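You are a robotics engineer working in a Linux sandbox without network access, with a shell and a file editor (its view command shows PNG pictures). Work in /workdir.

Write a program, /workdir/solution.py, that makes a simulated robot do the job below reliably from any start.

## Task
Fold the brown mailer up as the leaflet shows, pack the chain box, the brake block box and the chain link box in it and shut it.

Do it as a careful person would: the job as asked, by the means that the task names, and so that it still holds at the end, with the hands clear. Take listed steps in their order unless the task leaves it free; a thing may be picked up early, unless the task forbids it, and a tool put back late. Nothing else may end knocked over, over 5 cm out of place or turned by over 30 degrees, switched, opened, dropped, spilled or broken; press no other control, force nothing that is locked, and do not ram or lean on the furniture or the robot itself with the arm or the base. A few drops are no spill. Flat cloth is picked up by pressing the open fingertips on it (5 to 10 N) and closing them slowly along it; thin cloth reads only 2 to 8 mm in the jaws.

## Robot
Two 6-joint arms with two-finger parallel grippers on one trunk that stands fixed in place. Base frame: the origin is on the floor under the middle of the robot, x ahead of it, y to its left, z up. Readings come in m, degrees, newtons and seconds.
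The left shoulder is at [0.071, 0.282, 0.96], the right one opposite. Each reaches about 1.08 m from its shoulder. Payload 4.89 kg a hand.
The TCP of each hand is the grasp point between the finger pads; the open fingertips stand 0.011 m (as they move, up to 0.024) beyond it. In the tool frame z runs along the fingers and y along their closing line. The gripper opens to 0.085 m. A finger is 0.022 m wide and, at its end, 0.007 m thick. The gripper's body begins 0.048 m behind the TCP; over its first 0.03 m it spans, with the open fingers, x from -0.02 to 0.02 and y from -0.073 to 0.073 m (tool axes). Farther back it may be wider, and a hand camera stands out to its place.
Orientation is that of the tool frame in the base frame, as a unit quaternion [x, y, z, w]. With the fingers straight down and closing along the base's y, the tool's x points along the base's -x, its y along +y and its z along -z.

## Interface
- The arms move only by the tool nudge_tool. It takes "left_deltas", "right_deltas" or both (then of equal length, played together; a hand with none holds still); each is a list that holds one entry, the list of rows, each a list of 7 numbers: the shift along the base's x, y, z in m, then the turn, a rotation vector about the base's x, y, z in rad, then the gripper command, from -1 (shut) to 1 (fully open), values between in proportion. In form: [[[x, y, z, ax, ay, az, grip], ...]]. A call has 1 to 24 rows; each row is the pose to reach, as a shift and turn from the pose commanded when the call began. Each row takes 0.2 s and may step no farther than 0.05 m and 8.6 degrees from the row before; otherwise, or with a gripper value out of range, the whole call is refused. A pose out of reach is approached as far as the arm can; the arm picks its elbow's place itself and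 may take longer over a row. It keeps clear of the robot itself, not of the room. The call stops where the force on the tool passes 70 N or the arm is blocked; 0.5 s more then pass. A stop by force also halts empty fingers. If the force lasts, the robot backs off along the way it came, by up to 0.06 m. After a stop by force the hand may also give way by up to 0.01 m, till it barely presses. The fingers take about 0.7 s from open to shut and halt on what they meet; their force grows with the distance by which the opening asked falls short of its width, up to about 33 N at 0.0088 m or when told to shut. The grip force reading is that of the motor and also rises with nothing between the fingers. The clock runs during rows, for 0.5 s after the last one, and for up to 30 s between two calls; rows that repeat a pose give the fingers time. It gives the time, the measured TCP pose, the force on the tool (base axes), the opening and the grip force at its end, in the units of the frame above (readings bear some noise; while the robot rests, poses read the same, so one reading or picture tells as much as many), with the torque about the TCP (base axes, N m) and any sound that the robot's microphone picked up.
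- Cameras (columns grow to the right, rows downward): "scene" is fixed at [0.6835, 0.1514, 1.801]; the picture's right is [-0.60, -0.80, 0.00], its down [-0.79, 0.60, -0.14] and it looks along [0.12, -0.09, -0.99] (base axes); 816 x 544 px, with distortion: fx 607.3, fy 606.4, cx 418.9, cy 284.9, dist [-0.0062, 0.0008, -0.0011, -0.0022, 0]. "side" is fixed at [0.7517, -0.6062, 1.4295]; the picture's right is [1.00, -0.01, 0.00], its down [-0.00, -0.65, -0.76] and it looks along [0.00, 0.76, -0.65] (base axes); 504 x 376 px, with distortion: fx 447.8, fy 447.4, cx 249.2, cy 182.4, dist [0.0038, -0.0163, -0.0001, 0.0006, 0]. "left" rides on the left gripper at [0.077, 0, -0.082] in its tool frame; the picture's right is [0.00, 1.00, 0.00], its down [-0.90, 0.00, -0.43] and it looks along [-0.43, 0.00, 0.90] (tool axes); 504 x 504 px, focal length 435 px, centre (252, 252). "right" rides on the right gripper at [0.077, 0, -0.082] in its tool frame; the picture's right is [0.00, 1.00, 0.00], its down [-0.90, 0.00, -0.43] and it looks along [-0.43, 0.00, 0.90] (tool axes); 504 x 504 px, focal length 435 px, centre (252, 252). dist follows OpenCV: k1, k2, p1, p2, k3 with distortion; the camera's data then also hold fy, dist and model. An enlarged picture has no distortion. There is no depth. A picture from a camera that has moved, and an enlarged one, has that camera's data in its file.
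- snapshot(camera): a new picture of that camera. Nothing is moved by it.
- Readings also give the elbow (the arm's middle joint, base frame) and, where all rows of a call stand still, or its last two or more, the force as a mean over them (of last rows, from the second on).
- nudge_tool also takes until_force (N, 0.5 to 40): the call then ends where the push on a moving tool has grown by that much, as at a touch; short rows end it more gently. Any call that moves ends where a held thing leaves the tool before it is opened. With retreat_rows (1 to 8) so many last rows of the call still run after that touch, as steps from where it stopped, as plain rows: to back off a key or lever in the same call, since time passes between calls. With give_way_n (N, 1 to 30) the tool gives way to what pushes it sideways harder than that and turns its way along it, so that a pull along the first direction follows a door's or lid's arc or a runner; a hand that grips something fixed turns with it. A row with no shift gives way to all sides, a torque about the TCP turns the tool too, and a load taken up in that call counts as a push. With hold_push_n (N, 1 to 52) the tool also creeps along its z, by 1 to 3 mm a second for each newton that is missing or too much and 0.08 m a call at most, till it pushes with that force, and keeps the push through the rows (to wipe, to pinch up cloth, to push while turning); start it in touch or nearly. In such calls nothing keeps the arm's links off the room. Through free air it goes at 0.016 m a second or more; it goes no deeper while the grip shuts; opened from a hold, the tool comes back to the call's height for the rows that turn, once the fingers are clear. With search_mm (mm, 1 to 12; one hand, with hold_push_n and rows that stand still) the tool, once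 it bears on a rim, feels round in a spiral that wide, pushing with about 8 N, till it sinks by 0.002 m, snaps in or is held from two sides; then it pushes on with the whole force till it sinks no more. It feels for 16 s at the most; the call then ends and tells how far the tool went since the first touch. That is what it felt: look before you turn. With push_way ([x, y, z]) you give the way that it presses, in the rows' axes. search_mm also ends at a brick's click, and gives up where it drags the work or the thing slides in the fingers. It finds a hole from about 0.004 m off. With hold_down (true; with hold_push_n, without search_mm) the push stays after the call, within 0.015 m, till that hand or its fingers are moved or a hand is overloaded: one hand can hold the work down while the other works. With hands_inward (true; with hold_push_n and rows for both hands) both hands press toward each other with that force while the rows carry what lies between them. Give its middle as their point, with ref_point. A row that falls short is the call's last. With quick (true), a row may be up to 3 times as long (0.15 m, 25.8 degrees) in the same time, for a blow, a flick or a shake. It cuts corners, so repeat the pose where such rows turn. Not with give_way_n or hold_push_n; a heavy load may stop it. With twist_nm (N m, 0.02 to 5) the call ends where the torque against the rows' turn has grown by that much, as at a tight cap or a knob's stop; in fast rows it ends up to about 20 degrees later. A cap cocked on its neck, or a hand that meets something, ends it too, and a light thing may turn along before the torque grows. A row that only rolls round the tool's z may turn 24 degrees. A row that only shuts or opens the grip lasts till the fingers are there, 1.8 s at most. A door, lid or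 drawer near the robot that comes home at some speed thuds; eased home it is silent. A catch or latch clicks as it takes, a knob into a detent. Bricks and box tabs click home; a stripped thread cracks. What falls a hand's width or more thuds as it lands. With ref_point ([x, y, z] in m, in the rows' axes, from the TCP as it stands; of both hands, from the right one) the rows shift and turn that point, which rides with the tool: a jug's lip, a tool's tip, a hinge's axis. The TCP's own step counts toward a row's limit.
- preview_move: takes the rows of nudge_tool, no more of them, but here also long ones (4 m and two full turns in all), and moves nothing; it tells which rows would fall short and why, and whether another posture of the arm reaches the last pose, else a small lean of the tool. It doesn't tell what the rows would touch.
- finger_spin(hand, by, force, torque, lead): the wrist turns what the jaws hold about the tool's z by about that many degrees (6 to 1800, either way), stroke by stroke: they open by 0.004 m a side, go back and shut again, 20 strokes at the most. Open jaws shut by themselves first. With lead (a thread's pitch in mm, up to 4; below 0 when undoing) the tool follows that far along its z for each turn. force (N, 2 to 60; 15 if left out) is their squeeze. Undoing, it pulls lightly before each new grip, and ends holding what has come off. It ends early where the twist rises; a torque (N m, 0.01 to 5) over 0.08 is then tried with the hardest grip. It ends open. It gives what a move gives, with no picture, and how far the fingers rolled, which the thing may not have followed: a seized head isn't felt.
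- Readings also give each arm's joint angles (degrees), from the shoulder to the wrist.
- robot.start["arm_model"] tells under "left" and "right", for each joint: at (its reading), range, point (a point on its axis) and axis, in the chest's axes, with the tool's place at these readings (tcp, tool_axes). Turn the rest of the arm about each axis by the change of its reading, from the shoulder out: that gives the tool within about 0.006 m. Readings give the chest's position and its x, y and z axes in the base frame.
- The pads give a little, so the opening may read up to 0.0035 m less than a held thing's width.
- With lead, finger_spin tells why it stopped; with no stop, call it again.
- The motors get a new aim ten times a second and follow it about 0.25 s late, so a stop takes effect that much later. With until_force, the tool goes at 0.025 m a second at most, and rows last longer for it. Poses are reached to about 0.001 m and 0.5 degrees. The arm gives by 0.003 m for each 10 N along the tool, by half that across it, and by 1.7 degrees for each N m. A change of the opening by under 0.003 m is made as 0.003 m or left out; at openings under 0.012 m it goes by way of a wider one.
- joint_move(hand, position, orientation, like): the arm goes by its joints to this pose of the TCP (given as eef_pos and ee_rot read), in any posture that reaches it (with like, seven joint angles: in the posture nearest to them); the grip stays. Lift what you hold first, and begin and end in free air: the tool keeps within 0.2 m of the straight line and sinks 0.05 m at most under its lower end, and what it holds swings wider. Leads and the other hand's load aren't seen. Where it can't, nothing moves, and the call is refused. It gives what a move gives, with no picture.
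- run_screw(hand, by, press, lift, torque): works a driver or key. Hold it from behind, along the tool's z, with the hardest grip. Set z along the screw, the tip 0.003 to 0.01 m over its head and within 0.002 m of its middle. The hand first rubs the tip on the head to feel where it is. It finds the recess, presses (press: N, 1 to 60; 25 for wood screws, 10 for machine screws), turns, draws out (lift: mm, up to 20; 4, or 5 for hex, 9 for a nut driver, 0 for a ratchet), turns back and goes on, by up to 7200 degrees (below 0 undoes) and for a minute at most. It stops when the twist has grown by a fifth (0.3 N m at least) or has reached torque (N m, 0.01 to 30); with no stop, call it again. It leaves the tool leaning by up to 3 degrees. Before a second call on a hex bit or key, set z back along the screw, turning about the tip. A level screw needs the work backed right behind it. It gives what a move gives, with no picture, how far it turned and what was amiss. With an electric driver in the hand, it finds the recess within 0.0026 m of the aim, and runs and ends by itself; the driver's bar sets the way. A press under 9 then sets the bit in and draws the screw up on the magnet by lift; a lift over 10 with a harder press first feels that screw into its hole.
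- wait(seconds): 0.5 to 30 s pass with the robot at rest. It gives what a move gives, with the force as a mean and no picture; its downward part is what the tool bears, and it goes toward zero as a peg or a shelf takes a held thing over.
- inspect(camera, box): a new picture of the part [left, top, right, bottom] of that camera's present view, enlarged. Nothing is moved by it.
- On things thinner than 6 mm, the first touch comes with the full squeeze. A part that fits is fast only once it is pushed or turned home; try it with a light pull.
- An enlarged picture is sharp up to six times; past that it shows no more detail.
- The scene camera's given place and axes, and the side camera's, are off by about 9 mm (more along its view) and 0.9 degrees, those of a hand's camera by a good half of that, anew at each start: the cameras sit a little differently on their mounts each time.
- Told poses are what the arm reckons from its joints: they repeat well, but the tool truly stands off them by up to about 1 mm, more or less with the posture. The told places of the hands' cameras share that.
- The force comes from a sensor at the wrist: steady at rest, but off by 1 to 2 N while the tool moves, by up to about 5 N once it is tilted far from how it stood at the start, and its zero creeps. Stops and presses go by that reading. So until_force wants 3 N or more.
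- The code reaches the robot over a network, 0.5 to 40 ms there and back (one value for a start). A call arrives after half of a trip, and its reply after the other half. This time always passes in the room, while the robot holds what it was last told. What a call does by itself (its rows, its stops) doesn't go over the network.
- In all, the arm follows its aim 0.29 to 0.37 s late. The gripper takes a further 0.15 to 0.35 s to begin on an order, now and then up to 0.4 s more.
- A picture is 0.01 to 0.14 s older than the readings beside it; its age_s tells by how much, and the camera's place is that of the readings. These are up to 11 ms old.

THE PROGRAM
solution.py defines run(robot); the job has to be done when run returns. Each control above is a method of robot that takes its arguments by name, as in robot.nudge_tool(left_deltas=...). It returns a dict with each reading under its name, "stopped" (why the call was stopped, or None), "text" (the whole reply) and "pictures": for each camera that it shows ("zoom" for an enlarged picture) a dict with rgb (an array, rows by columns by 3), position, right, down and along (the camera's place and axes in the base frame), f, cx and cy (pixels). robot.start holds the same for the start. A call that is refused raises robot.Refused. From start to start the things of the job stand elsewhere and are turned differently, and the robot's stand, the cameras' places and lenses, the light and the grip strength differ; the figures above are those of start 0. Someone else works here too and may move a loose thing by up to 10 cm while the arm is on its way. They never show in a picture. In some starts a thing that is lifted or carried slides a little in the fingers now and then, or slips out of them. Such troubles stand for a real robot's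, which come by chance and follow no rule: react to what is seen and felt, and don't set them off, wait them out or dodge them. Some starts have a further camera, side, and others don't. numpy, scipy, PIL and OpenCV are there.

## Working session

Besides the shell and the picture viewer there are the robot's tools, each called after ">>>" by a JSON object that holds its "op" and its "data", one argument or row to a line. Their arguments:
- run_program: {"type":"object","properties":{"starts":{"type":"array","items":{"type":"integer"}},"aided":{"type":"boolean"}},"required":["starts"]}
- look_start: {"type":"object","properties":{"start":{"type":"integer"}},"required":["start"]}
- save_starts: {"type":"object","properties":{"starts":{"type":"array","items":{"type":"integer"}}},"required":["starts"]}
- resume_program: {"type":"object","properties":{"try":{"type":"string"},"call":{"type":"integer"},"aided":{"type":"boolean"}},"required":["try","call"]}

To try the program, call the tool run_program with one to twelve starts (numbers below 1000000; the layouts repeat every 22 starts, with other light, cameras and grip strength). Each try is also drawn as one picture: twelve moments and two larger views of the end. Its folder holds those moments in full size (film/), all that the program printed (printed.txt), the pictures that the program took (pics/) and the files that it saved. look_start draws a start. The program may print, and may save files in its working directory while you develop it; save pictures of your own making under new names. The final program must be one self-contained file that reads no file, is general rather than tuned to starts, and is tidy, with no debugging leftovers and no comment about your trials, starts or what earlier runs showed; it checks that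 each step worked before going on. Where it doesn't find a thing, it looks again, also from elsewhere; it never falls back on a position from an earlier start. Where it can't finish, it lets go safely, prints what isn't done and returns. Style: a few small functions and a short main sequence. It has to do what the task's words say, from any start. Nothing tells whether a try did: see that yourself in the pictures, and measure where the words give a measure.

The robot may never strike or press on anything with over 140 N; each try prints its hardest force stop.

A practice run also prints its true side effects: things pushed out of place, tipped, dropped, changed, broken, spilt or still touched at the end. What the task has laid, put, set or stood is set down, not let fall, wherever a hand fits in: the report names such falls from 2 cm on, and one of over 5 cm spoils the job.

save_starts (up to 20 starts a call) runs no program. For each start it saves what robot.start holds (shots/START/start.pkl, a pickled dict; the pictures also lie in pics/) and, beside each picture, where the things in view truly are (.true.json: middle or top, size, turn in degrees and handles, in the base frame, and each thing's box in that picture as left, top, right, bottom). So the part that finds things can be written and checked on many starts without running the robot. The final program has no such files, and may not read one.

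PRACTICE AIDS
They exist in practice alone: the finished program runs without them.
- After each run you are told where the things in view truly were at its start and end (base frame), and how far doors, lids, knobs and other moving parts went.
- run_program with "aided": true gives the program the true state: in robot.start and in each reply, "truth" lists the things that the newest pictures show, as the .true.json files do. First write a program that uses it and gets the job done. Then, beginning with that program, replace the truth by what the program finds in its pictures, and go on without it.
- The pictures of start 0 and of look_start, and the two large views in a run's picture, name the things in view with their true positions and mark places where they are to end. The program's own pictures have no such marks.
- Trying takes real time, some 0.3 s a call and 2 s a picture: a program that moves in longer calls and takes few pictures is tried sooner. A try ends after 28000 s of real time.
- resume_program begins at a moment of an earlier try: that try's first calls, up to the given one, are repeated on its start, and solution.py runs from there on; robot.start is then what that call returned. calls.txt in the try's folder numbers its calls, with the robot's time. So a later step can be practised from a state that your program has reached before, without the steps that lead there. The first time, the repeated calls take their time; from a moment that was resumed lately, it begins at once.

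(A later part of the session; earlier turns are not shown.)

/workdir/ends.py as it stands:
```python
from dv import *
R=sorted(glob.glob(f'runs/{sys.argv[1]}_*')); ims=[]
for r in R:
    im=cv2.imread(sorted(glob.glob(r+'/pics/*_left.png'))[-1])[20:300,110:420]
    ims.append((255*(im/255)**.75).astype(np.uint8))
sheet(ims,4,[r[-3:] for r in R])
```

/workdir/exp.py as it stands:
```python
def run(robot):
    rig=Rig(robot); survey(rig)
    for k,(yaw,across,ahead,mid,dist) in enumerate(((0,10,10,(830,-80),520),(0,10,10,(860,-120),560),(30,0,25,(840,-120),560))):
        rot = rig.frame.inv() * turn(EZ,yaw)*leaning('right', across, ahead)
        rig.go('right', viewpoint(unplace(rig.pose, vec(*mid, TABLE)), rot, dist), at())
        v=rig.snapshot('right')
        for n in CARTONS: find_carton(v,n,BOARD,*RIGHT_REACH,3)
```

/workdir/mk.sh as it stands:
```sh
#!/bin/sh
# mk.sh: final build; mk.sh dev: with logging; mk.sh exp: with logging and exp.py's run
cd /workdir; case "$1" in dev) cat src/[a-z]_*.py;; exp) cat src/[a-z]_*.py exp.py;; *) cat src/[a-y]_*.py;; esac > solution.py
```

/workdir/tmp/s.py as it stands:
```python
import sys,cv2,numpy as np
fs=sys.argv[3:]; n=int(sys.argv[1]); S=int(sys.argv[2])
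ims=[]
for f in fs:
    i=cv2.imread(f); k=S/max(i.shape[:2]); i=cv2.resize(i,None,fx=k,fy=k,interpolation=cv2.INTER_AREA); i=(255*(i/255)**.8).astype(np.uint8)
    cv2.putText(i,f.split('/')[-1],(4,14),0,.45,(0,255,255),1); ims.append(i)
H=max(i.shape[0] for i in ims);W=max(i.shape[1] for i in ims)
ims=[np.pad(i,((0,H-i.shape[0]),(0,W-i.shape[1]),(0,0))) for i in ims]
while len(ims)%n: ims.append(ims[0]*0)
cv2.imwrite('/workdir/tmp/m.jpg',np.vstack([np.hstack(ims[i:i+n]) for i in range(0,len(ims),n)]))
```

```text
truly, at the start (base frame, m): brown mailer middle [0.738, 0.224, 0.741], turned -100.0 degrees; chain box middle [0.912, -0.013, 0.758], turned 4.0 degrees; brown mailer inside top [0.742, 0.224, 0.743], turned -100.0 degrees; brake block box middle [0.921, -0.101, 0.758], turned -1.0 degrees; chain link box middle [0.916, -0.186, 0.757], turned 6.0 degrees; brown mailer front wall middle [0.647, 0.24, 0.741], turned to 0.0 degrees (shut 90.0, open 0.0); brown mailer right front ear middle [0.628, 0.127, 0.741], turned to -0.0 degrees (shut 90.0, open 0.0); brown mailer left front ear middle [0.668, 0.354, 0.741], turned to -0.0 degrees (shut 90.0, open 0.0); brown mailer right inner wall middle [0.702, 0.018, 0.741], turned to 0.0 degrees (shut 90.0, open 0.0); brown mailer right outer wall middle [0.716, 0.096, 0.741], turned to -0.0 degrees (shut 90.0, open 0.0); brown mailer left outer wall middle [0.761, 0.352, 0.741], turned to -0.0 degrees (shut 90.0, open 0.0); brown mailer right wall top middle [0.709, 0.057, 0.741], turned to 0.0 degrees (shut 90.0, open 0.0); brown mailer left wall top middle [0.768, 0.392, 0.741], turned to 0.0 degrees (shut 90.0, open 0.0); brown mailer back wall middle [0.83, 0.208, 0.741], turned to -0.0 degrees (shut 90.0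, open 0.0); brown mailer left inner wall middle [0.775, 0.43, 0.741], turned to 0.0 degrees (shut 90.0, open 0.0); brown mailer right back ear middle [0.809, 0.095, 0.741], turned to 0.0 degrees (shut 90.0, open 0.0)
truly, at the end (base frame, m): brown mailer middle [0.671, 0.237, 0.741], turned -93.0 degrees; chain box middle [0.674, 0.228, 0.752], turned 88.0 degrees; brown mailer inside top [0.675, 0.237, 0.743], turned -93.0 degrees; brake block box middle [0.68, 0.223, 0.77], turned -2.0 degrees; chain link box middle [0.682, 0.224, 0.787], turned -2.0 degrees; brown mailer left wall top middle [0.675, 0.327, 0.814], turned to 91.7 degrees (shut 90.0, open 0.0); brown mailer left front ear middle [0.643, 0.329, 0.777], turned to 89.5 degrees (shut 90.0, open 0.0); brown mailer left outer wall middle [0.675, 0.331, 0.778], turned to 89.6 degrees (shut 90.0, open 0.0); brown mailer left lid wing middle [0.676, 0.317, 0.786], turned to 95.0 degrees (shut 90.0, open 0.0); brown mailer left inner wall middle [0.675, 0.323, 0.778], turned to 87.7 degrees (shut 90.0, open 0.0); brown mailer left back ear middle [0.705, 0.326, 0.776], turned to 89.5 degrees (shut 90.0, open 0.0); brown mailer front wall middle [0.614, 0.24, 0.778], turned to 89.3 degrees (shut 90.0, open 0.0); brown mailer tuck flap middle [0.617, 0.24, 0.778], turned to 88.7 degrees (shut 90.0, open 0.0); brown mailer lid middle [0.671, 0.237, 0.813], turned to 91.0 degrees (shut 90.0, open 0.0)
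truly, parts that move: brown mailer front wall turns from 90 (shut) to 0 (open) degrees: 0 at the start, -4.2 to 137.6 on the way, 89.3 at the end; brown mailer right front ear turns from 90 (shut) to 0 (open) degrees: -0 at the start, -5.3 to 163.5 on the way, 89.5 at the end; brown mailer left front ear turns from 90 (shut) to 0 (open) degrees: -0 at the start, -5.3 to 167.3 on the way, 89.5 at the end; brown mailer right inner wall turns from 90 (shut) to 0 (open) degrees: 0 at the start, 0 to 149.6 on the way, 89.3 at the end; brown mailer right outer wall turns from 90 (shut) to 0 (open) degrees: -0 at the start, -0 to 90.5 on the way, 89.6 at the end; brown mailer left outer wall turns from 90 (shut) to 0 (open) degrees: -0 at the start, -0 to 90.4 on the way, 89.6 at the end; brown mailer right wall top turns from 90 (shut) to 0 (open) degrees: 0 at the start, -0.2 to 93.9 on the way, 90.1 at the end; brown mailer left wall top turns from 90 (shut) to 0 (open) degrees: 0 at the start, -0.2 to 94.3 on the way, 91.7 at the end
The mailer is folded, packed and shut.

start 173: the program ran to its end; ended at 720 s after 321 calls; force stops 0; side effects: none; picture: runs/106_start173/film.png
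truly, at the start (base frame, m): brown mailer middle [0.722, 0.28, 0.741], turned -75.0 degrees; chain box middle [0.785, -0.078, 0.758], turned 100.0 degrees; brown mailer inside top [0.726, 0.281, 0.743], turned -75.0 degrees; brake block box middle [0.871, -0.062, 0.758], turned 95.0 degrees; chain link box middle [0.957, -0.059, 0.757], turned 102.0 degrees; brown mailer left outer wall middle [0.688, 0.405, 0.741], turned to -0.0 degrees (shut 90.0, open 0.0); brown mailer front wall middle [0.632, 0.256, 0.741], turned to 0.0 degrees (shut 90.0, open 0.0); brown mailer left front ear middle [0.604, 0.367, 0.741], turned to -0.0 degrees (shut 90.0, open 0.0); brown mailer left wall top middle [0.678, 0.444, 0.741], turned to 0.0 degrees (shut 90.0, open 0.0); brown mailer back wall middle [0.812, 0.304, 0.741], turned to -0.0 degrees (shut 90.0, open 0.0); brown mailer left back ear middle [0.781, 0.414, 0.741], turned to 0.0 degrees (shut 90.0, open 0.0); brown mailer left inner wall middle [0.668, 0.482, 0.741], turned to 0.0 degrees (shut 90.0, open 0.0); brown mailer right front ear middle [0.663, 0.145, 0.741], turned to -0.0 degrees (shut 90.0, open 0.0); brown mailer right outer wall middle [0.755, 0.154, 0.741], turned to -0.0 degrees (shut 90.0, open 0.0); brown mailer right back ear middle [0.84, 0.192, 0.741], turned to 0.0 degrees (shut 90.0, open 0.0); brown mailer left lid wing middle [0.872, 0.432, 0.741], turned to 0.0 degrees (shut 90.0, open 0.0)
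truly, at the end (base frame, m): brown mailer middle [0.669, 0.198, 0.741], turned -88.0 degrees; chain box middle [0.666, 0.189, 0.752], turned 94.0 degrees; brown mailer inside top [0.673, 0.198, 0.743], turned -88.0 degrees; brake block box middle [0.671, 0.188, 0.77], turned 2.0 degrees; chain link box middle [0.672, 0.187, 0.787], turned 2.0 degrees; brown mailer left wall top middle [0.665, 0.288, 0.814], turned to 92.5 degrees (shut 90.0, open 0.0); brown mailer left front ear middle [0.634, 0.287, 0.777], turned to 89.5 degrees (shut 90.0, open 0.0); brown mailer left outer wall middle [0.665, 0.291, 0.778], turned to 89.6 degrees (shut 90.0, open 0.0); brown mailer left lid wing middle [0.667, 0.277, 0.786], turned to 95.5 degrees (shut 90.0, open 0.0); brown mailer left inner wall middle [0.666, 0.284, 0.778], turned to 87.0 degrees (shut 90.0, open 0.0); brown mailer left back ear middle [0.696, 0.289, 0.776], turned to 89.5 degrees (shut 90.0, open 0.0)
truly, parts that move: brown mailer left outer wall turns from 90 (shut) to 0 (open) degrees: -0 at the start, -0 to 90.4 on the way, 89.6 at the end; brown mailer front wall turns from 90 (shut) to 0 (open) degrees: 0 at the start, -3.9 to 137.5 on the way, 89.4 at the end; brown mailer left front ear turns from 90 (shut) to 0 (open) degrees: -0 at the start, -5.1 to 166.2 on the way, 89.5 at the end; brown mailer left wall top turns from 90 (shut) to 0 (open) degrees: 0 at the start, -0.4 to 95 on the way, 92.5 at the end; brown mailer back wall turns from 90 (shut) to 0 (open) degrees: -0 at the start, -1 to 130.9 on the way, 90.9 at the end; brown mailer left back ear turns from 90 (shut) to 0 (open) degrees: 0 at the start, 0 to 164.5 on the way, 89.5 at the end; brown mailer left inner wall turns from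 90 (shut) to 0 (open) degrees: 0 at the start, 0 to 149.3 on the way, 87 at the end; brown mailer right front ear turns from 90 (shut) to 0 (open) degrees: -0 at the start, -5.1 to 167.8 on the way, 89.5 at the end
The mailer is folded, packed and shut.

start 174: the program ran to its end; ended at 756 s after 332 calls; force stops 0; side effects: none; picture: runs/106_start174/film.png
truly, at the start (base frame, m): brown mailer middle [0.756, 0.227, 0.741], turned -110.0 degrees; chain box middle [0.932, -0.122, 0.758], turned -98.0 degrees; brown mailer inside top [0.76, 0.226, 0.743], turned -110.0 degrees; brake block box middle [0.844, -0.113, 0.758], turned -103.0 degrees; chain link box middle [0.762, -0.09, 0.757], turned -96.0 degrees; brown mailer front wall middle [0.669, 0.259, 0.741], turned to -0.0 degrees (shut 90.0, open 0.0); brown mailer right front ear middle [0.63, 0.151, 0.741], turned to -0.0 degrees (shut 90.0, open 0.0); order board middle [0.845, -0.108, 0.744], turned -100.0 degrees; brown mailer left front ear middle [0.71, 0.367, 0.741], turned to -0.0 degrees (shut 90.0, open 0.0); brown mailer right inner wall middle [0.683, 0.031, 0.741], turned to 0.0 degrees (shut 90.0, open 0.0); brown mailer right outer wall middle [0.711, 0.105, 0.741], turned to -0.0 degrees (shut 90.0, open 0.0); brown mailer right wall top middle [0.697, 0.068, 0.741], turned to 0.0 degrees (shut 90.0, open 0.0); brown mailer left outer wall middle [0.801, 0.349, 0.741], turned to -0.0 degrees (shut 90.0, open 0.0); brown mailer back wall middle [0.843, 0.195, 0.741], turned to -0.0 degrees (shut 90.0, open 0.0); brown mailer left wall top middle [0.815, 0.386, 0.741], turned to 0.0 degrees (shut 90.0, open 0.0); brown mailer right back ear middle [0.802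, 0.087, 0.741], turned to 0.0 degrees (shut 90.0, open 0.0)
truly, at the end (base frame, m): brown mailer middle [0.726, 0.156, 0.741], turned -93.0 degrees; chain box middle [0.727, 0.148, 0.752], turned -92.0 degrees; brown mailer inside top [0.73, 0.156, 0.743], turned -93.0 degrees; brake block box middle [0.731, 0.145, 0.77], turned 178.0 degrees; chain link box middle [0.73, 0.144, 0.787], turned 178.0 degrees
truly, parts that move: brown mailer front wall turns from 90 (shut) to 0 (open) degrees: -0 at the start, -4.1 to 138.2 on the way, 89.3 at the end; brown mailer right front ear turns from 90 (shut) to 0 (open) degrees: -0 at the start, -6.4 to 159.6 on the way, 89.5 at the end; brown mailer left front ear turns from 90 (shut) to 0 (open) degrees: -0 at the start, -6.4 to 167.5 on the way, 89.5 at the end; brown mailer right inner wall turns from 90 (shut) to 0 (open) degrees: 0 at the start, 0 to 148.2 on the way, 89.8 at the end; brown mailer right outer wall turns from 90 (shut) to 0 (open) degrees: -0 at the start, -0.1 to 90.4 on the way, 89.6 at the end; brown mailer right wall top turns from 90 (shut) to 0 (open) degrees: 0 at the start, -0.2 to 94.1 on the way, 89.6 at the end; brown mailer left outer wall turns from 90 (shut) to 0 (open) degrees: -0 at the start, -0 to 90.4 on the way, 89.6 at the end; brown mailer back wall turns from 90 (shut) to 0 (open) degrees: -0 at the start, -1 to 130.7 on the way, 91 at the end
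The mailer is folded, packed and shut.

start 175: the program ran to its end; ended at 792 s after 361 calls; force stops 0; side effects: none; picture: runs/106_start175/film.png
truly, at the start (base frame, m): brown mailer middle [0.733, 0.255, 0.741], turned -79.0 degrees; chain box middle [0.702, -0.131, 0.758], turned 55.0 degrees; brown mailer inside top [0.737, 0.256, 0.743], turned -79.0 degrees; brake block box middle [0.775, -0.181, 0.758], turned 50.0 degrees; chain link box middle [0.837, -0.239, 0.757], turned 57.0 degrees; brown mailer left front ear middle [0.62, 0.35, 0.741], turned to -0.0 degrees (shut 90.0, open 0.0); brown mailer front wall middle [0.642, 0.237, 0.741], turned to 0.0 degrees (shut 90.0, open 0.0); brown mailer left outer wall middle [0.707, 0.383, 0.741], turned to -0.0 degrees (shut 90.0, open 0.0); brown mailer left wall top middle [0.699, 0.422, 0.741], turned to 0.0 degrees (shut 90.0, open 0.0); brown mailer left inner wall middle [0.692, 0.46, 0.741], turned to 0.0 degrees (shut 90.0, open 0.0); brown mailer right front ear middle [0.666, 0.124, 0.741], turned to -0.0 degrees (shut 90.0, open 0.0); brown mailer left back ear middle [0.8, 0.386, 0.741], turned to 0.0 degrees (shut 90.0, open 0.0); brown mailer back wall middle [0.824, 0.274, 0.741], turned to -0.0 degrees (shut 90.0, open 0.0); brown mailer right outer wall middle [0.759, 0.128, 0.741], turned to -0.0 degrees (shut 90.0, open 0.0); order board middle [0.772, -0.185, 0.744], turned 53.0 degrees; brown mailer right wall top middle [0.767, 0.089, 0.741], turned to 0.0 degrees (shut 90.0, open 0.0)
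truly, at the end (base frame, m): brown mailer middle [0.66, 0.213, 0.741], turned -90.0 degrees; chain box middle [0.661, 0.204, 0.752], turned 91.0 degrees; brown mailer inside top [0.664, 0.213, 0.743], turned -90.0 degrees; brake block box middle [0.671, 0.199, 0.77], turned 1.0 degrees; chain link box middle [0.671, 0.198, 0.787], turned 1.0 degrees; brown mailer left wall top middle [0.659, 0.303, 0.814], turned to 90.4 degrees (shut 90.0, open 0.0); brown mailer left front ear middle [0.628, 0.303, 0.777], turned to 89.5 degrees (shut 90.0, open 0.0); brown mailer left outer wall middle [0.659, 0.306, 0.778], turned to 89.6 degrees (shut 90.0, open 0.0); brown mailer left lid wing middle [0.661, 0.293, 0.786], turned to 93.7 degrees (shut 90.0, open 0.0); brown mailer left inner wall middle [0.659, 0.299, 0.779], turned to 89.1 degrees (shut 90.0, open 0.0); brown mailer left back ear middle [0.69, 0.303, 0.776], turned to 89.5 degrees (shut 90.0, open 0.0)
truly, parts that move: brown mailer left front ear turns from 90 (shut) to 0 (open) degrees: -0 at the start, -1.2 to 160.7 on the way, 89.5 at the end; brown mailer front wall turns from 90 (shut) to 0 (open) degrees: 0 at the start, -4.4 to 135 on the way, 89.6 at the end; brown mailer left outer wall turns from 90 (shut) to 0 (open) degrees: -0 at the start, -0.1 to 90.4 on the way, 89.6 at the end; brown mailer left wall top turns from 90 (shut) to 0 (open) degrees: 0 at the start, -0.2 to 95 on the way, 90.4 at the end; brown mailer left inner wall turns from 90 (shut) to 0 (open) degrees: 0 at the start, 0 to 149.1 on the way, 89.1 at the end; brown mailer right front ear turns from 90 (shut) to 0 (open) degrees: -0 at the start, -1.2 to 162.4 on the way, 89.5 at the end; brown mailer left back ear turns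 from 90 (shut) to 0 (open) degrees: 0 at the start, 0 to 164.2 on the way, 89.5 at the end; brown mailer back wall turns from 90 (shut) to 0 (open) degrees: -0 at the start, -1.4 to 129.2 on the way, 90.7 at the end
The mailer is folded, packed and shut.

start 176: the program ran to its end; ended at 683 s after 311 calls; force stops 0; side effects: none; picture: runs/106_start176/film.png
truly, at the start (base frame, m): brown mailer middle [0.781, 0.225, 0.741], turned -74.0 degrees; chain box middle [0.736, -0.157, 0.758], turned 105.0 degrees; brown mailer inside top [0.785, 0.226, 0.743], turned -74.0 degrees; brake block box middle [0.82, -0.133, 0.758], turned 100.0 degrees; chain link box middle [0.905, -0.123, 0.757], turned 107.0 degrees; brown mailer left front ear middle [0.662, 0.311, 0.741], turned to -0.0 degrees (shut 90.0, open 0.0); brown mailer front wall middle [0.692, 0.2, 0.741], turned to 0.0 degrees (shut 90.0, open 0.0); brown mailer left wall top middle [0.734, 0.389, 0.741], turned to 0.0 degrees (shut 90.0, open 0.0); brown mailer left outer wall middle [0.745, 0.35, 0.741], turned to -0.0 degrees (shut 90.0, open 0.0); brown mailer left inner wall middle [0.724, 0.426, 0.741], turned to 0.0 degrees (shut 90.0, open 0.0); brown mailer right front ear middle [0.725, 0.089, 0.741], turned to -0.0 degrees (shut 90.0, open 0.0); brown mailer left back ear middle [0.838, 0.361, 0.741], turned to 0.0 degrees (shut 90.0, open 0.0); brown mailer back wall middle [0.871, 0.251, 0.741], turned to -0.0 degrees (shut 90.0, open 0.0); brown mailer right outer wall middle [0.817, 0.1, 0.741], turned to -0.0 degrees (shut 90.0, open 0.0); order board middle [0.821, -0.138, 0.744], turned 103.0 degrees
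truly, at the end (base frame, m): brown mailer middle [0.669, 0.208, 0.741], turned -87.0 degrees; chain box middle [0.663, 0.197, 0.752], turned 95.0 degrees; brown mailer inside top [0.673, 0.209, 0.743], turned -87.0 degrees; brake block box middle [0.666, 0.197, 0.77], turned 3.0 degrees; chain link box middle [0.667, 0.196, 0.787], turned 3.0 degrees; brown mailer left wall top middle [0.663, 0.298, 0.814], turned to 92.3 degrees (shut 90.0, open 0.0); brown mailer left front ear middle [0.632, 0.296, 0.777], turned to 89.5 degrees (shut 90.0, open 0.0); brown mailer left outer wall middle [0.663, 0.302, 0.778], turned to 89.6 degrees (shut 90.0, open 0.0); brown mailer left lid wing middle [0.665, 0.289, 0.786], turned to 93.6 degrees (shut 90.0, open 0.0); brown mailer left inner wall middle [0.663, 0.295, 0.778], turned to 87.1 degrees (shut 90.0, open 0.0); brown mailer left back ear middle [0.694, 0.3, 0.776], turned to 89.5 degrees (shut 90.0, open 0.0)
truly, parts that move: brown mailer left front ear turns from 90 (shut) to 0 (open) degrees: -0 at the start, -4.4 to 164.5 on the way, 89.5 at the end; brown mailer front wall turns from 90 (shut) to 0 (open) degrees: 0 at the start, -4.3 to 137 on the way, 89.4 at the end; brown mailer left wall top turns from 90 (shut) to 0 (open) degrees: 0 at the start, -0.3 to 94.7 on the way, 92.3 at the end; brown mailer left outer wall turns from 90 (shut) to 0 (open) degrees: -0 at the start, -0 to 90.5 on the way, 89.6 at the end; brown mailer left inner wall turns from 90 (shut) to 0 (open) degrees: 0 at the start, 0 to 150.2 on the way, 87.1 at the end; brown mailer right front ear turns from 90 (shut) to 0 (open) degrees: -0 at the start, -4.4 to 163.6 on the way, 89.5 at the end; brown mailer left back ear turns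 from 90 (shut) to 0 (open) degrees: 0 at the start, 0 to 165.7 on the way, 89.5 at the end; brown mailer back wall turns from 90 (shut) to 0 (open) degrees: -0 at the start, -1.2 to 130.6 on the way, 90.9 at the end
The mailer is folded, packed and shut.

start 177: the program ran to its end; ended at 710 s after 316 calls; force stops 0; side effects: none; picture: runs/106_start177/film.png
truly, at the start (base frame, m): brown mailer middle [0.771, 0.308, 0.741], turned -102.0 degrees; chain box middle [0.929, -0.073, 0.758], turned -86.0 degrees; brown mailer inside top [0.775, 0.307, 0.743], turned -102.0 degrees; brake block box middle [0.841, -0.081, 0.758], turned -91.0 degrees; chain link box middle [0.756, -0.076, 0.757], turned -84.0 degrees; brown mailer front wall middle [0.68, 0.327, 0.741], turned to -0.0 degrees (shut 90.0, open 0.0); brown mailer left front ear middle [0.705, 0.44, 0.741], turned to -0.0 degrees (shut 90.0, open 0.0); brown mailer left outer wall middle [0.798, 0.435, 0.741], turned to -0.0 degrees (shut 90.0, open 0.0); brown mailer right front ear middle [0.658, 0.214, 0.741], turned to -0.0 degrees (shut 90.0, open 0.0); brown mailer left wall top middle [0.806, 0.474, 0.741], turned to 0.0 degrees (shut 90.0, open 0.0); brown mailer left inner wall middle [0.814, 0.512, 0.741], turned to 0.0 degrees (shut 90.0, open 0.0); brown mailer right outer wall middle [0.744, 0.181, 0.741], turned to -0.0 degrees (shut 90.0, open 0.0); brown mailer back wall middle [0.862, 0.289, 0.741], turned to -0.0 degrees (shut 90.0, open 0.0); brown mailer left back ear middle [0.884, 0.402, 0.741], turned to 0.0 degrees (shut 90.0, open 0.0); brown mailer right wall top middle [0.736, 0.142, 0.741], turned to 0.0 degrees (shut 90.0, open 0.0); brown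 mailer right back ear middle [0.837, 0.176, 0.741], turned to 0.0 degrees (shut 90.0, open 0.0)
truly, at the end (base frame, m): brown mailer middle [0.713, 0.169, 0.741], turned -88.0 degrees; chain box middle [0.711, 0.157, 0.752], turned -87.0 degrees; brown mailer inside top [0.717, 0.17, 0.743], turned -88.0 degrees; brake block box middle [0.717, 0.156, 0.77], turned -178.0 degrees; chain link box middle [0.716, 0.155, 0.787], turned -177.0 degrees
truly, parts that move: brown mailer front wall turns from 90 (shut) to 0 (open) degrees: -0 at the start, -4.4 to 135.6 on the way, 89.5 at the end; brown mailer left front ear turns from 90 (shut) to 0 (open) degrees: -0 at the start, -2.1 to 163 on the way, 89.5 at the end; brown mailer left outer wall turns from 90 (shut) to 0 (open) degrees: -0 at the start, -0.1 to 90.4 on the way, 89.6 at the end; brown mailer right front ear turns from 90 (shut) to 0 (open) degrees: -0 at the start, -2.1 to 166.8 on the way, 89.5 at the end; brown mailer left wall top turns from 90 (shut) to 0 (open) degrees: 0 at the start, -0.3 to 95 on the way, 92.4 at the end; brown mailer left inner wall turns from 90 (shut) to 0 (open) degrees: 0 at the start, 0 to 150.5 on the way, 87 at the end; brown mailer right outer wall turns from 90 (shut) to 0 (open) degrees: -0 at the start, -0.1 to 90.4 on the way, 89.6 at the end; brown mailer back wall turns from 90 (shut) to 0 (open) degrees: -0 at the start, -1.5 to 130.3 on the way, 90.8 at the end
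The mailer is folded, packed and shut.

start 178: the program ran to its end; ended at 681 s after 312 calls; force stops 0; side effects: none; picture: runs/106_start178/film.png
truly, at the start (base frame, m): brown mailer middle [0.763, 0.29, 0.741], turned -73.0 degrees; chain box middle [0.699, -0.152, 0.758], turned 83.0 degrees; brown mailer inside top [0.767, 0.291, 0.743], turned -73.0 degrees; brake block box middle [0.786, -0.162, 0.758], turned 78.0 degrees; chain link box middle [0.869, -0.184, 0.757], turned 85.0 degrees; brown mailer left front ear middle [0.642, 0.373, 0.741], turned to -0.0 degrees (shut 90.0, open 0.0); brown mailer front wall middle [0.675, 0.262, 0.741], turned to 0.0 degrees (shut 90.0, open 0.0); brown mailer left outer wall middle [0.725, 0.414, 0.741], turned to -0.0 degrees (shut 90.0, open 0.0); brown mailer right front ear middle [0.709, 0.153, 0.741], turned to -0.0 degrees (shut 90.0, open 0.0); brown mailer left wall top middle [0.714, 0.452, 0.741], turned to 0.0 degrees (shut 90.0, open 0.0); brown mailer left inner wall middle [0.702, 0.489, 0.741], turned to 0.0 degrees (shut 90.0, open 0.0); brown mailer right outer wall middle [0.801, 0.165, 0.741], turned to -0.0 degrees (shut 90.0, open 0.0); brown mailer left back ear middle [0.817, 0.426, 0.741], turned to 0.0 degrees (shut 90.0, open 0.0); brown mailer back wall middle [0.852, 0.317, 0.741], turned to -0.0 degrees (shut 90.0, open 0.0); brown mailer right wall top middle [0.813, 0.127, 0.741], turned to 0.0 degrees (shut 90.0, open 0.0); brown mailer right back ear middle [0.885, 0.206, 0.741], turned to 0.0 degrees (shut 90.0, open 0.0)
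truly, at the end (base frame, m): brown mailer middle [0.672, 0.2, 0.741], turned -90.0 degrees; chain box middle [0.671, 0.192, 0.752], turned 90.0 degrees; brown mailer inside top [0.676, 0.2, 0.743], turned -90.0 degrees; brake block box middle [0.674, 0.19, 0.77], turned 0.0 degrees; chain link box middle [0.673, 0.19, 0.787], turned 0.0 degrees; brown mailer left wall top middle [0.672, 0.29, 0.814], turned to 91.5 degrees (shut 90.0, open 0.0); brown mailer left front ear middle [0.64, 0.29, 0.777], turned to 89.5 degrees (shut 90.0, open 0.0); brown mailer left outer wall middle [0.672, 0.293, 0.778], turned to 89.6 degrees (shut 90.0, open 0.0); brown mailer left lid wing middle [0.674, 0.279, 0.786], turned to 94.8 degrees (shut 90.0, open 0.0); brown mailer left inner wall middle [0.672, 0.286, 0.778], turned to 87.9 degrees (shut 90.0, open 0.0)
truly, parts that move: brown mailer left front ear turns from 90 (shut) to 0 (open) degrees: -0 at the start, -6.1 to 160.7 on the way, 89.5 at the end; brown mailer front wall turns from 90 (shut) to 0 (open) degrees: 0 at the start, -4.6 to 138.1 on the way, 89.5 at the end; brown mailer left outer wall turns from 90 (shut) to 0 (open) degrees: -0 at the start, -0.1 to 90.4 on the way, 89.6 at the end; brown mailer right front ear turns from 90 (shut) to 0 (open) degrees: -0 at the start, -6.1 to 168.1 on the way, 89.5 at the end; brown mailer left wall top turns from 90 (shut) to 0 (open) degrees: 0 at the start, -0.2 to 94.2 on the way, 91.5 at the end; brown mailer left inner wall turns from 90 (shut) to 0 (open) degrees: 0 at the start, 0 to 149.4 on the way, 87.9 at the end; brown mailer right outer wall turns from 90 (shut) to 0 (open) degrees: -0 at the start, -0.1 to 90.4 on the way, 89.6 at the end; brown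 mailer left back ear turns from 90 (shut) to 0 (open) degrees: 0 at the start, 0 to 162.6 on the way, 89.5 at the end
The mailer is folded, packed and shut.

start 179: the program ran to its end; ended at 792 s after 353 calls; force stops 0; side effects: none; picture: runs/106_start179/film.png
truly, at the start (base frame, m): brown mailer middle [0.758, 0.265, 0.741], turned -106.0 degrees; chain box middle [0.761, -0.231, 0.758], turned -159.0 degrees; brown mailer inside top [0.762, 0.263, 0.743], turned -106.0 degrees; brake block box middle [0.728, -0.149, 0.758], turned -164.0 degrees; chain link box middle [0.709, -0.066, 0.757], turned -157.0 degrees; brown mailer front wall middle [0.669, 0.29, 0.741], turned to 0.0 degrees (shut 90.0, open 0.0); brown mailer left front ear middle [0.702, 0.401, 0.741], turned to -0.0 degrees (shut 90.0, open 0.0); brown mailer right front ear middle [0.638, 0.18, 0.741], turned to -0.0 degrees (shut 90.0, open 0.0); brown mailer left outer wall middle [0.795, 0.389, 0.741], turned to -0.0 degrees (shut 90.0, open 0.0); brown mailer left wall top middle [0.806, 0.428, 0.741], turned to 0.0 degrees (shut 90.0, open 0.0); brown mailer right outer wall middle [0.722, 0.14, 0.741], turned to -0.0 degrees (shut 90.0, open 0.0); brown mailer back wall middle [0.848, 0.239, 0.741], turned to -0.0 degrees (shut 90.0, open 0.0); order board middle [0.733, -0.147, 0.744], turned -161.0 degrees; brown mailer left inner wall middle [0.817, 0.465, 0.741], turned to 0.0 degrees (shut 90.0, open 0.0); brown mailer left back ear middle [0.878, 0.35, 0.741], turned to 0.0 degrees (shut 90.0, open 0.0); brown mailer right wall top middle [0.711, 0.101, 0.741], turned to 0.0 degrees (shut 90.0, open 0.0)
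truly, at the end (base frame, m): brown mailer middle [0.685, 0.194, 0.741], turned -85.0 degrees; chain box middle [0.683, 0.187, 0.752], turned -82.0 degrees; brown mailer inside top [0.689, 0.195, 0.743], turned -85.0 degrees; brake block box middle [0.69, 0.185, 0.77], turned -174.0 degrees; chain link box middle [0.691, 0.184, 0.787], turned -175.0 degrees; brown mailer left wall top middle [0.676, 0.284, 0.814], turned to 90.7 degrees (shut 90.0, open 0.0); brown mailer left front ear middle [0.645, 0.281, 0.777], turned to 89.5 degrees (shut 90.0, open 0.0); brown mailer left outer wall middle [0.676, 0.287, 0.778], turned to 89.6 degrees (shut 90.0, open 0.0); brown mailer left inner wall middle [0.677, 0.28, 0.778], turned to 88.8 degrees (shut 90.0, open 0.0); brown mailer left lid wing middle [0.679, 0.273, 0.786], turned to 95.6 degrees (shut 90.0, open 0.0)
truly, parts that move: brown mailer front wall turns from 90 (shut) to 0 (open) degrees: 0 at the start, -4 to 138.1 on the way, 89.3 at the end; brown mailer left front ear turns from 90 (shut) to 0 (open) degrees: -0 at the start, -6.2 to 162 on the way, 89.5 at the end; brown mailer right front ear turns from 90 (shut) to 0 (open) degrees: -0 at the start, -6.2 to 169 on the way, 89.5 at the end; brown mailer left outer wall turns from 90 (shut) to 0 (open) degrees: -0 at the start, -0 to 90.4 on the way, 89.6 at the end; brown mailer left wall top turns from 90 (shut) to 0 (open) degrees: 0 at the start, -0.3 to 94.3 on the way, 90.7 at the end; brown mailer right outer wall turns from 90 (shut) to 0 (open) degrees: -0 at the start, -0.2 to 90.4 on the way, 89.6 at the end; brown mailer back wall turns from 90 (shut) to 0 (open) degrees: -0 at the start, -0.8 to 130 on the way, 91 at the end; brown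 mailer left inner wall turns from 90 (shut) to 0 (open) degrees: 0 at the start, 0 to 151 on the way, 88.8 at the end
The mailer is folded, packed and shut.

start 189: the program ran to its end; ended at 773 s after 347 calls; force stops 0; side effects: none; picture: runs/106_start189/film.png
truly, at the start (base frame, m): brown mailer middle [0.76, 0.342, 0.741], turned -99.0 degrees; chain box middle [0.695, -0.043, 0.758], turned 75.0 degrees; brown mailer inside top [0.764, 0.342, 0.743], turned -99.0 degrees; brake block box middle [0.78, -0.064, 0.758], turned 70.0 degrees; chain link box middle [0.859, -0.097, 0.757], turned 77.0 degrees; brown mailer front wall middle [0.669, 0.357, 0.741], turned to 0.0 degrees (shut 90.0, open 0.0); brown mailer left front ear middle [0.688, 0.471, 0.741], turned to -0.0 degrees (shut 90.0, open 0.0); brown mailer right front ear middle [0.651, 0.244, 0.741], turned to -0.0 degrees (shut 90.0, open 0.0); brown mailer left outer wall middle [0.781, 0.471, 0.741], turned to -0.0 degrees (shut 90.0, open 0.0); brown mailer left wall top middle [0.788, 0.51, 0.741], turned to 0.0 degrees (shut 90.0, open 0.0); brown mailer right outer wall middle [0.739, 0.214, 0.741], turned to -0.0 degrees (shut 90.0, open 0.0); brown mailer back wall middle [0.852, 0.327, 0.741], turned to -0.0 degrees (shut 90.0, open 0.0); brown mailer left back ear middle [0.869, 0.441, 0.741], turned to 0.0 degrees (shut 90.0, open 0.0); brown mailer left inner wall middle [0.794, 0.549, 0.741], turned to 0.0 degrees (shut 90.0, open 0.0); brown mailer right wall top middle [0.733, 0.175, 0.741], turned to 0.0 degrees (shut 90.0, open 0.0); order board middle [0.779, -0.069, 0.744], turned 73.0 degrees
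truly, at the end (base frame, m): brown mailer middle [0.672, 0.198, 0.741], turned -86.0 degrees; chain box middle [0.67, 0.189, 0.752], turned 93.0 degrees; brown mailer inside top [0.676, 0.198, 0.743], turned -86.0 degrees; brake block box middle [0.674, 0.187, 0.77], turned 4.0 degrees; brown mailer left wall top middle [0.666, 0.288, 0.814], turned to 91.1 degrees (shut 90.0, open 0.0); brown mailer left front ear middle [0.634, 0.285, 0.777], turned to 89.5 degrees (shut 90.0, open 0.0); brown mailer left outer wall middle [0.665, 0.291, 0.778], turned to 89.6 degrees (shut 90.0, open 0.0); brown mailer left lid wing middle [0.668, 0.278, 0.786], turned to 94.0 degrees (shut 90.0, open 0.0); brown mailer left inner wall middle [0.666, 0.284, 0.778], turned to 88.3 degrees (shut 90.0, open 0.0); brown mailer left back ear middle [0.696, 0.29, 0.776], turned to 89.5 degrees (shut 90.0, open 0.0)
truly, parts that move: brown mailer front wall turns from 90 (shut) to 0 (open) degrees: 0 at the start, -4.1 to 137.6 on the way, 89.3 at the end; brown mailer left front ear turns from 90 (shut) to 0 (open) degrees: -0 at the start, -5.3 to 166.1 on the way, 89.5 at the end; brown mailer right front ear turns from 90 (shut) to 0 (open) degrees: -0 at the start, -5.3 to 169.4 on the way, 89.5 at the end; brown mailer left outer wall turns from 90 (shut) to 0 (open) degrees: -0 at the start, -0.1 to 90.4 on the way, 89.6 at the end; brown mailer left wall top turns from 90 (shut) to 0 (open) degrees: 0 at the start, -0.4 to 95 on the way, 91.1 at the end; brown mailer right outer wall turns from 90 (shut) to 0 (open) degrees: -0 at the start, -0 to 90.4 on the way, 89.6 at the end; brown mailer back wall turns from 90 (shut) to 0 (open) degrees: -0 at the start, -0.8 to 130.2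 on the way, 91 at the end; brown mailer left back ear turns from 90 (shut) to 0 (open) degrees: 0 at the start, 0 to 162.3 on the way, 89.5 at the end
The mailer is folded, packed and shut.
```

```bash
cd /workdir; sh mk.sh; python3 outl.py 106 | head -12; grep -c "forced miss" runs/106*/log.txt | tr '\n' ' '; echo; grep -H "leant" runs/106*/log.txt; grep -n "clb" runs/106_start189/log.txt; for r in runs/106*; do grep "fit " $r/log.txt | tail -2 | tr '\n' ' '; grep -c "crease_wing:8\|fold_ear:11\|crease_inner_wall:17\|shut_lid:30\|raise_front_wall:8" $r/log.txt; done; python3 ends.py 106
```

```text
runs/106_start169/log.txt:0 runs/106_start170/log.txt:0 runs/106_start171/log.txt:6 runs/106_start172/log.txt:0 runs/106_start173/log.txt:0 runs/106_start174/log.txt:0 runs/106_start175/log.txt:6 runs/106_start176/log.txt:0 runs/106_start177/log.txt:0 runs/106_start178/log.txt:0 runs/106_start179/log.txt:6 runs/106_start189/log.txt:6 
30:  scene clb 1.32 [858. -94.  76.]
31:  search clb [858. -94.  76.]
335:  scene clb 1.32 [858. -94.  76.]
336:  search clb [858. -94.  76.]
339:  clb@9 1.34 [857.9 -98.3  77.5]
342:  clb@9 1.17 [856.8 -98.5  77.5]
352:  clb@39 1.19 [674.9 184.9   0. ]
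  fit 0.58 [667.4 198.9   1.9] l=-17 tf=62   fit 0.45 [666.5 199.1   2.8] l=92 10
  fit 0.46 [721.5 150.5   1.6] l=-16   fit 0.46 [721.6 150.9   1. ] l=93 tf=84 10
  fit 0.53 [673.8 208.9  -0.9] l=-18 tf=63   fit 0.50 [671.3 209.9  -0.7] l=92 tf=85 10
  fit 0.54 [667.5 236.8  -2.8] tf=60   fit 0.47 [669.6 237.   -2.7] l=93 tf=84 11
  fit 0.55 [671.1 196.6   1. ] l=-17 tf=59   fit 0.49 [667.7 197.3   1.8] l=92 tf=85 10
  fit 0.48 [725.6 156.3  -2.6] l=-18 tf=64   fit 0.43 [724.8 156.6  -2.8] l=92 tf=86 10
  fit 0.52 [661.5 212.7   0.3] l=-17 tf=61   fit 0.54 [658.2 213.2   0.3] l=92 tf=86 11
  fit 0.58 [666.8 207.9   2.5] l=-17 tf=62   fit 0.50 [667.2 208.9   3.3] l=92 tf=84 10
  fit 0.51 [716.6 168.6   2.3] l=-19 tf=66   fit 0.48 [711.8 169.    2.8] l=93 tf=84 10
  fit 0.58 [670.  198.7  -0.4] l=-18 tf=62   fit 0.51 [671.9 199.6  -0.2] l=92 tf=85 10
  fit 0.48 [683.  193.5   4.7] tf=62   fit 0.49 [684.5 194.    5.5] l=94 tf=90 10
  fit 0.55 [671.8 197.8   4.4] tf=63   fit 0.50 [670.4 198.5   4. ] l=90 tf=86 10
```

View /workdir/tmp/m.jpg

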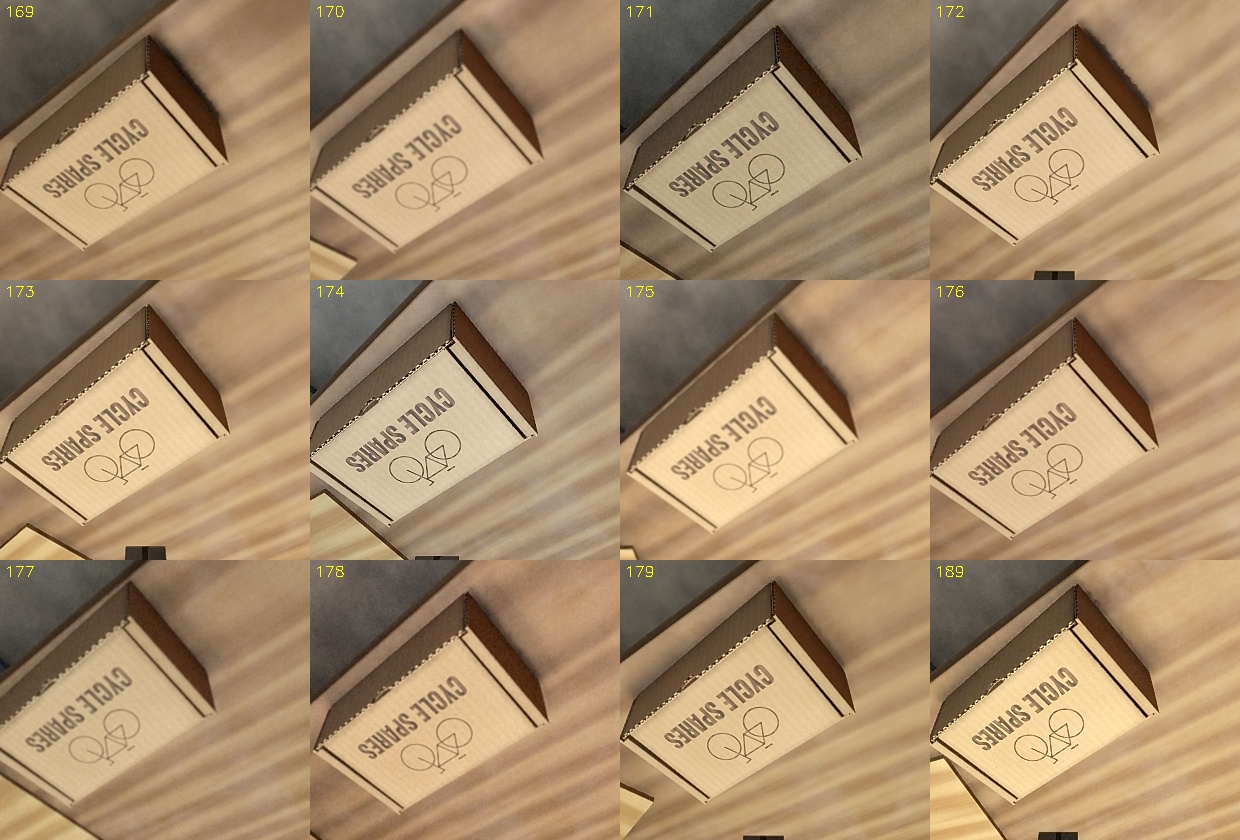

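```bash
cd /workdir && sh mk.sh && cp solution.py tmp/final_e.py && rm -rf tmp/src_e && cp -r src tmp/src_e && diff tmp/final_d.py solution.py; awk 'length>120' solution.py; python3 -m pyflakes solution.py 2>&1 | head -3; grep -n "open(\|truth\|pickle" solution.py; P=runs/106_start189/pics; python3 tmp/s.py 2 420 $(ls $P/*.png | tail -4 | head -2)
```

```text
645a646,656
> def take_hold(rig, hand, part, layers, *path):
>     """Pinch a part of the mailer at the end of the path; after a miss, back out, look and try again."""
>     for _ in range(3):
>         rig.go(hand, *path)
>         if pinches(rig, hand, layers):
>             return
>         rig.go(hand, *path[-1:] * 3, *path[::-1])
>         look(rig, hand)
>     raise Failed(f'the {part} is not between the fingers')
> 
> 
655,656c666,668
<     rig.go(hand, at((-70, s * 130, 120), leaning(hand, 0, 35), 30), at((-60, s * 90, 100)), at((-25, s * 90, 50)))
<     grip_wall(rig, hand)
---
>     take_hold(rig, hand, f'{hand} wall', 3, at((-70, s * 130, 120), leaning(hand, 0, 35), 30),
>               at((-53, s * 90, 100)), at((-18, s * 90, 50), gap=30))
>     rig.press(hand, 14, hold_down=True)
762c774,776
<     s = SIDE[hand]
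---
>     s, wall = SIDE[hand], rig.folds['back wall' if end > 0 else 'front wall']
>     lean = cos(wall) / sin(wall)
>     behind = 82 + 38 * lean
765c779,780
<         return at((end * x, s * y, z), turn(EZ, s * end * swivel) * leaning(hand, 56), 0)
---
>         z = max(z, 8 + (45.5 - x) * lean)  # the ear of a leaning wall stands off the floor
>         return at((end * x, s * y, z), turn(EZ, s * end * swivel) * leaning(hand, 56 - swivel / 4), 0)
767c782
<     rig.go(hand, sweep(40, 200, 0, 130), sweep(95, 185, 0, 40), sweep(95, 126))
---
>     rig.go(hand, sweep(40, 200, 0, 130), sweep(behind, 185, 0, 40), sweep(behind, 126))
803,805c818,819
<     rig.go('left', at((20, 200, 130), DOWN), on_ear(angle, 85, 30), on_ear(angle, 30, 30), *jaws(12, 2),
<            on_ear(angle, 0, 12))
<     need(pinches(rig, 'left', 1), 'the ear is not between the fingers')
---
>     take_hold(rig, 'left', 'left back ear', 1, at((20, 200, 130), DOWN), on_ear(angle, 85, 30),
>               on_ear(angle, 30, 30), *[on_ear(angle, 30, 12)] * 2, on_ear(angle, 0, 12))
827,828c841
<     rig.go(hand, pinch(0, 40, 60), pinch(0, 40))
<     need(pinches(rig, hand, 1), f'the {hand} inner wall is not between the fingers')
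---
>     take_hold(rig, hand, f'{hand} inner wall', 1, pinch(0, 40, 60), pinch(0, 40))
915,916c928
<     rig.go(hand, at((0, s * 130, 260)), pinch(*first, 125, 50), pinch(*first, gap=50))
<     need(pinches(rig, hand, 1), 'the tuck flap is not between the fingers')
---
>     take_hold(rig, hand, 'tuck flap', 1, at((0, s * 130, 260)), pinch(*first, 125, 50), pinch(*first, gap=50))
975a988
> HAND_ROOM = 240  # this far beside the box's middle, the open hand clears the lid's wing
1065,1066c1078,1080
<     if footprint(rig, name, pose)[:, 1].mean() > -175 and out_of_reach(rig) < 40:
<         slide_box(rig, 'left', 90)
---
>     too_near = min(footprint(rig, name, pose)[:, 1].mean() + HAND_ROOM, 130 - out_of_reach(rig))
>     if too_near > 15:
>         slide_box(rig, 'left', too_near)
1195c1209
<     fold(rig, 'right', 'right wing', 94, crease_wing)
---
>     fold(rig, 'right', 'right wing', 94, crease_wing, slack=6)
1198c1212
<     fold(rig, 'left', 'left wing', 94, crease_wing)
---
>     fold(rig, 'left', 'left wing', 94, crease_wing, slack=6)
python3.13: No module named pyflakes
```

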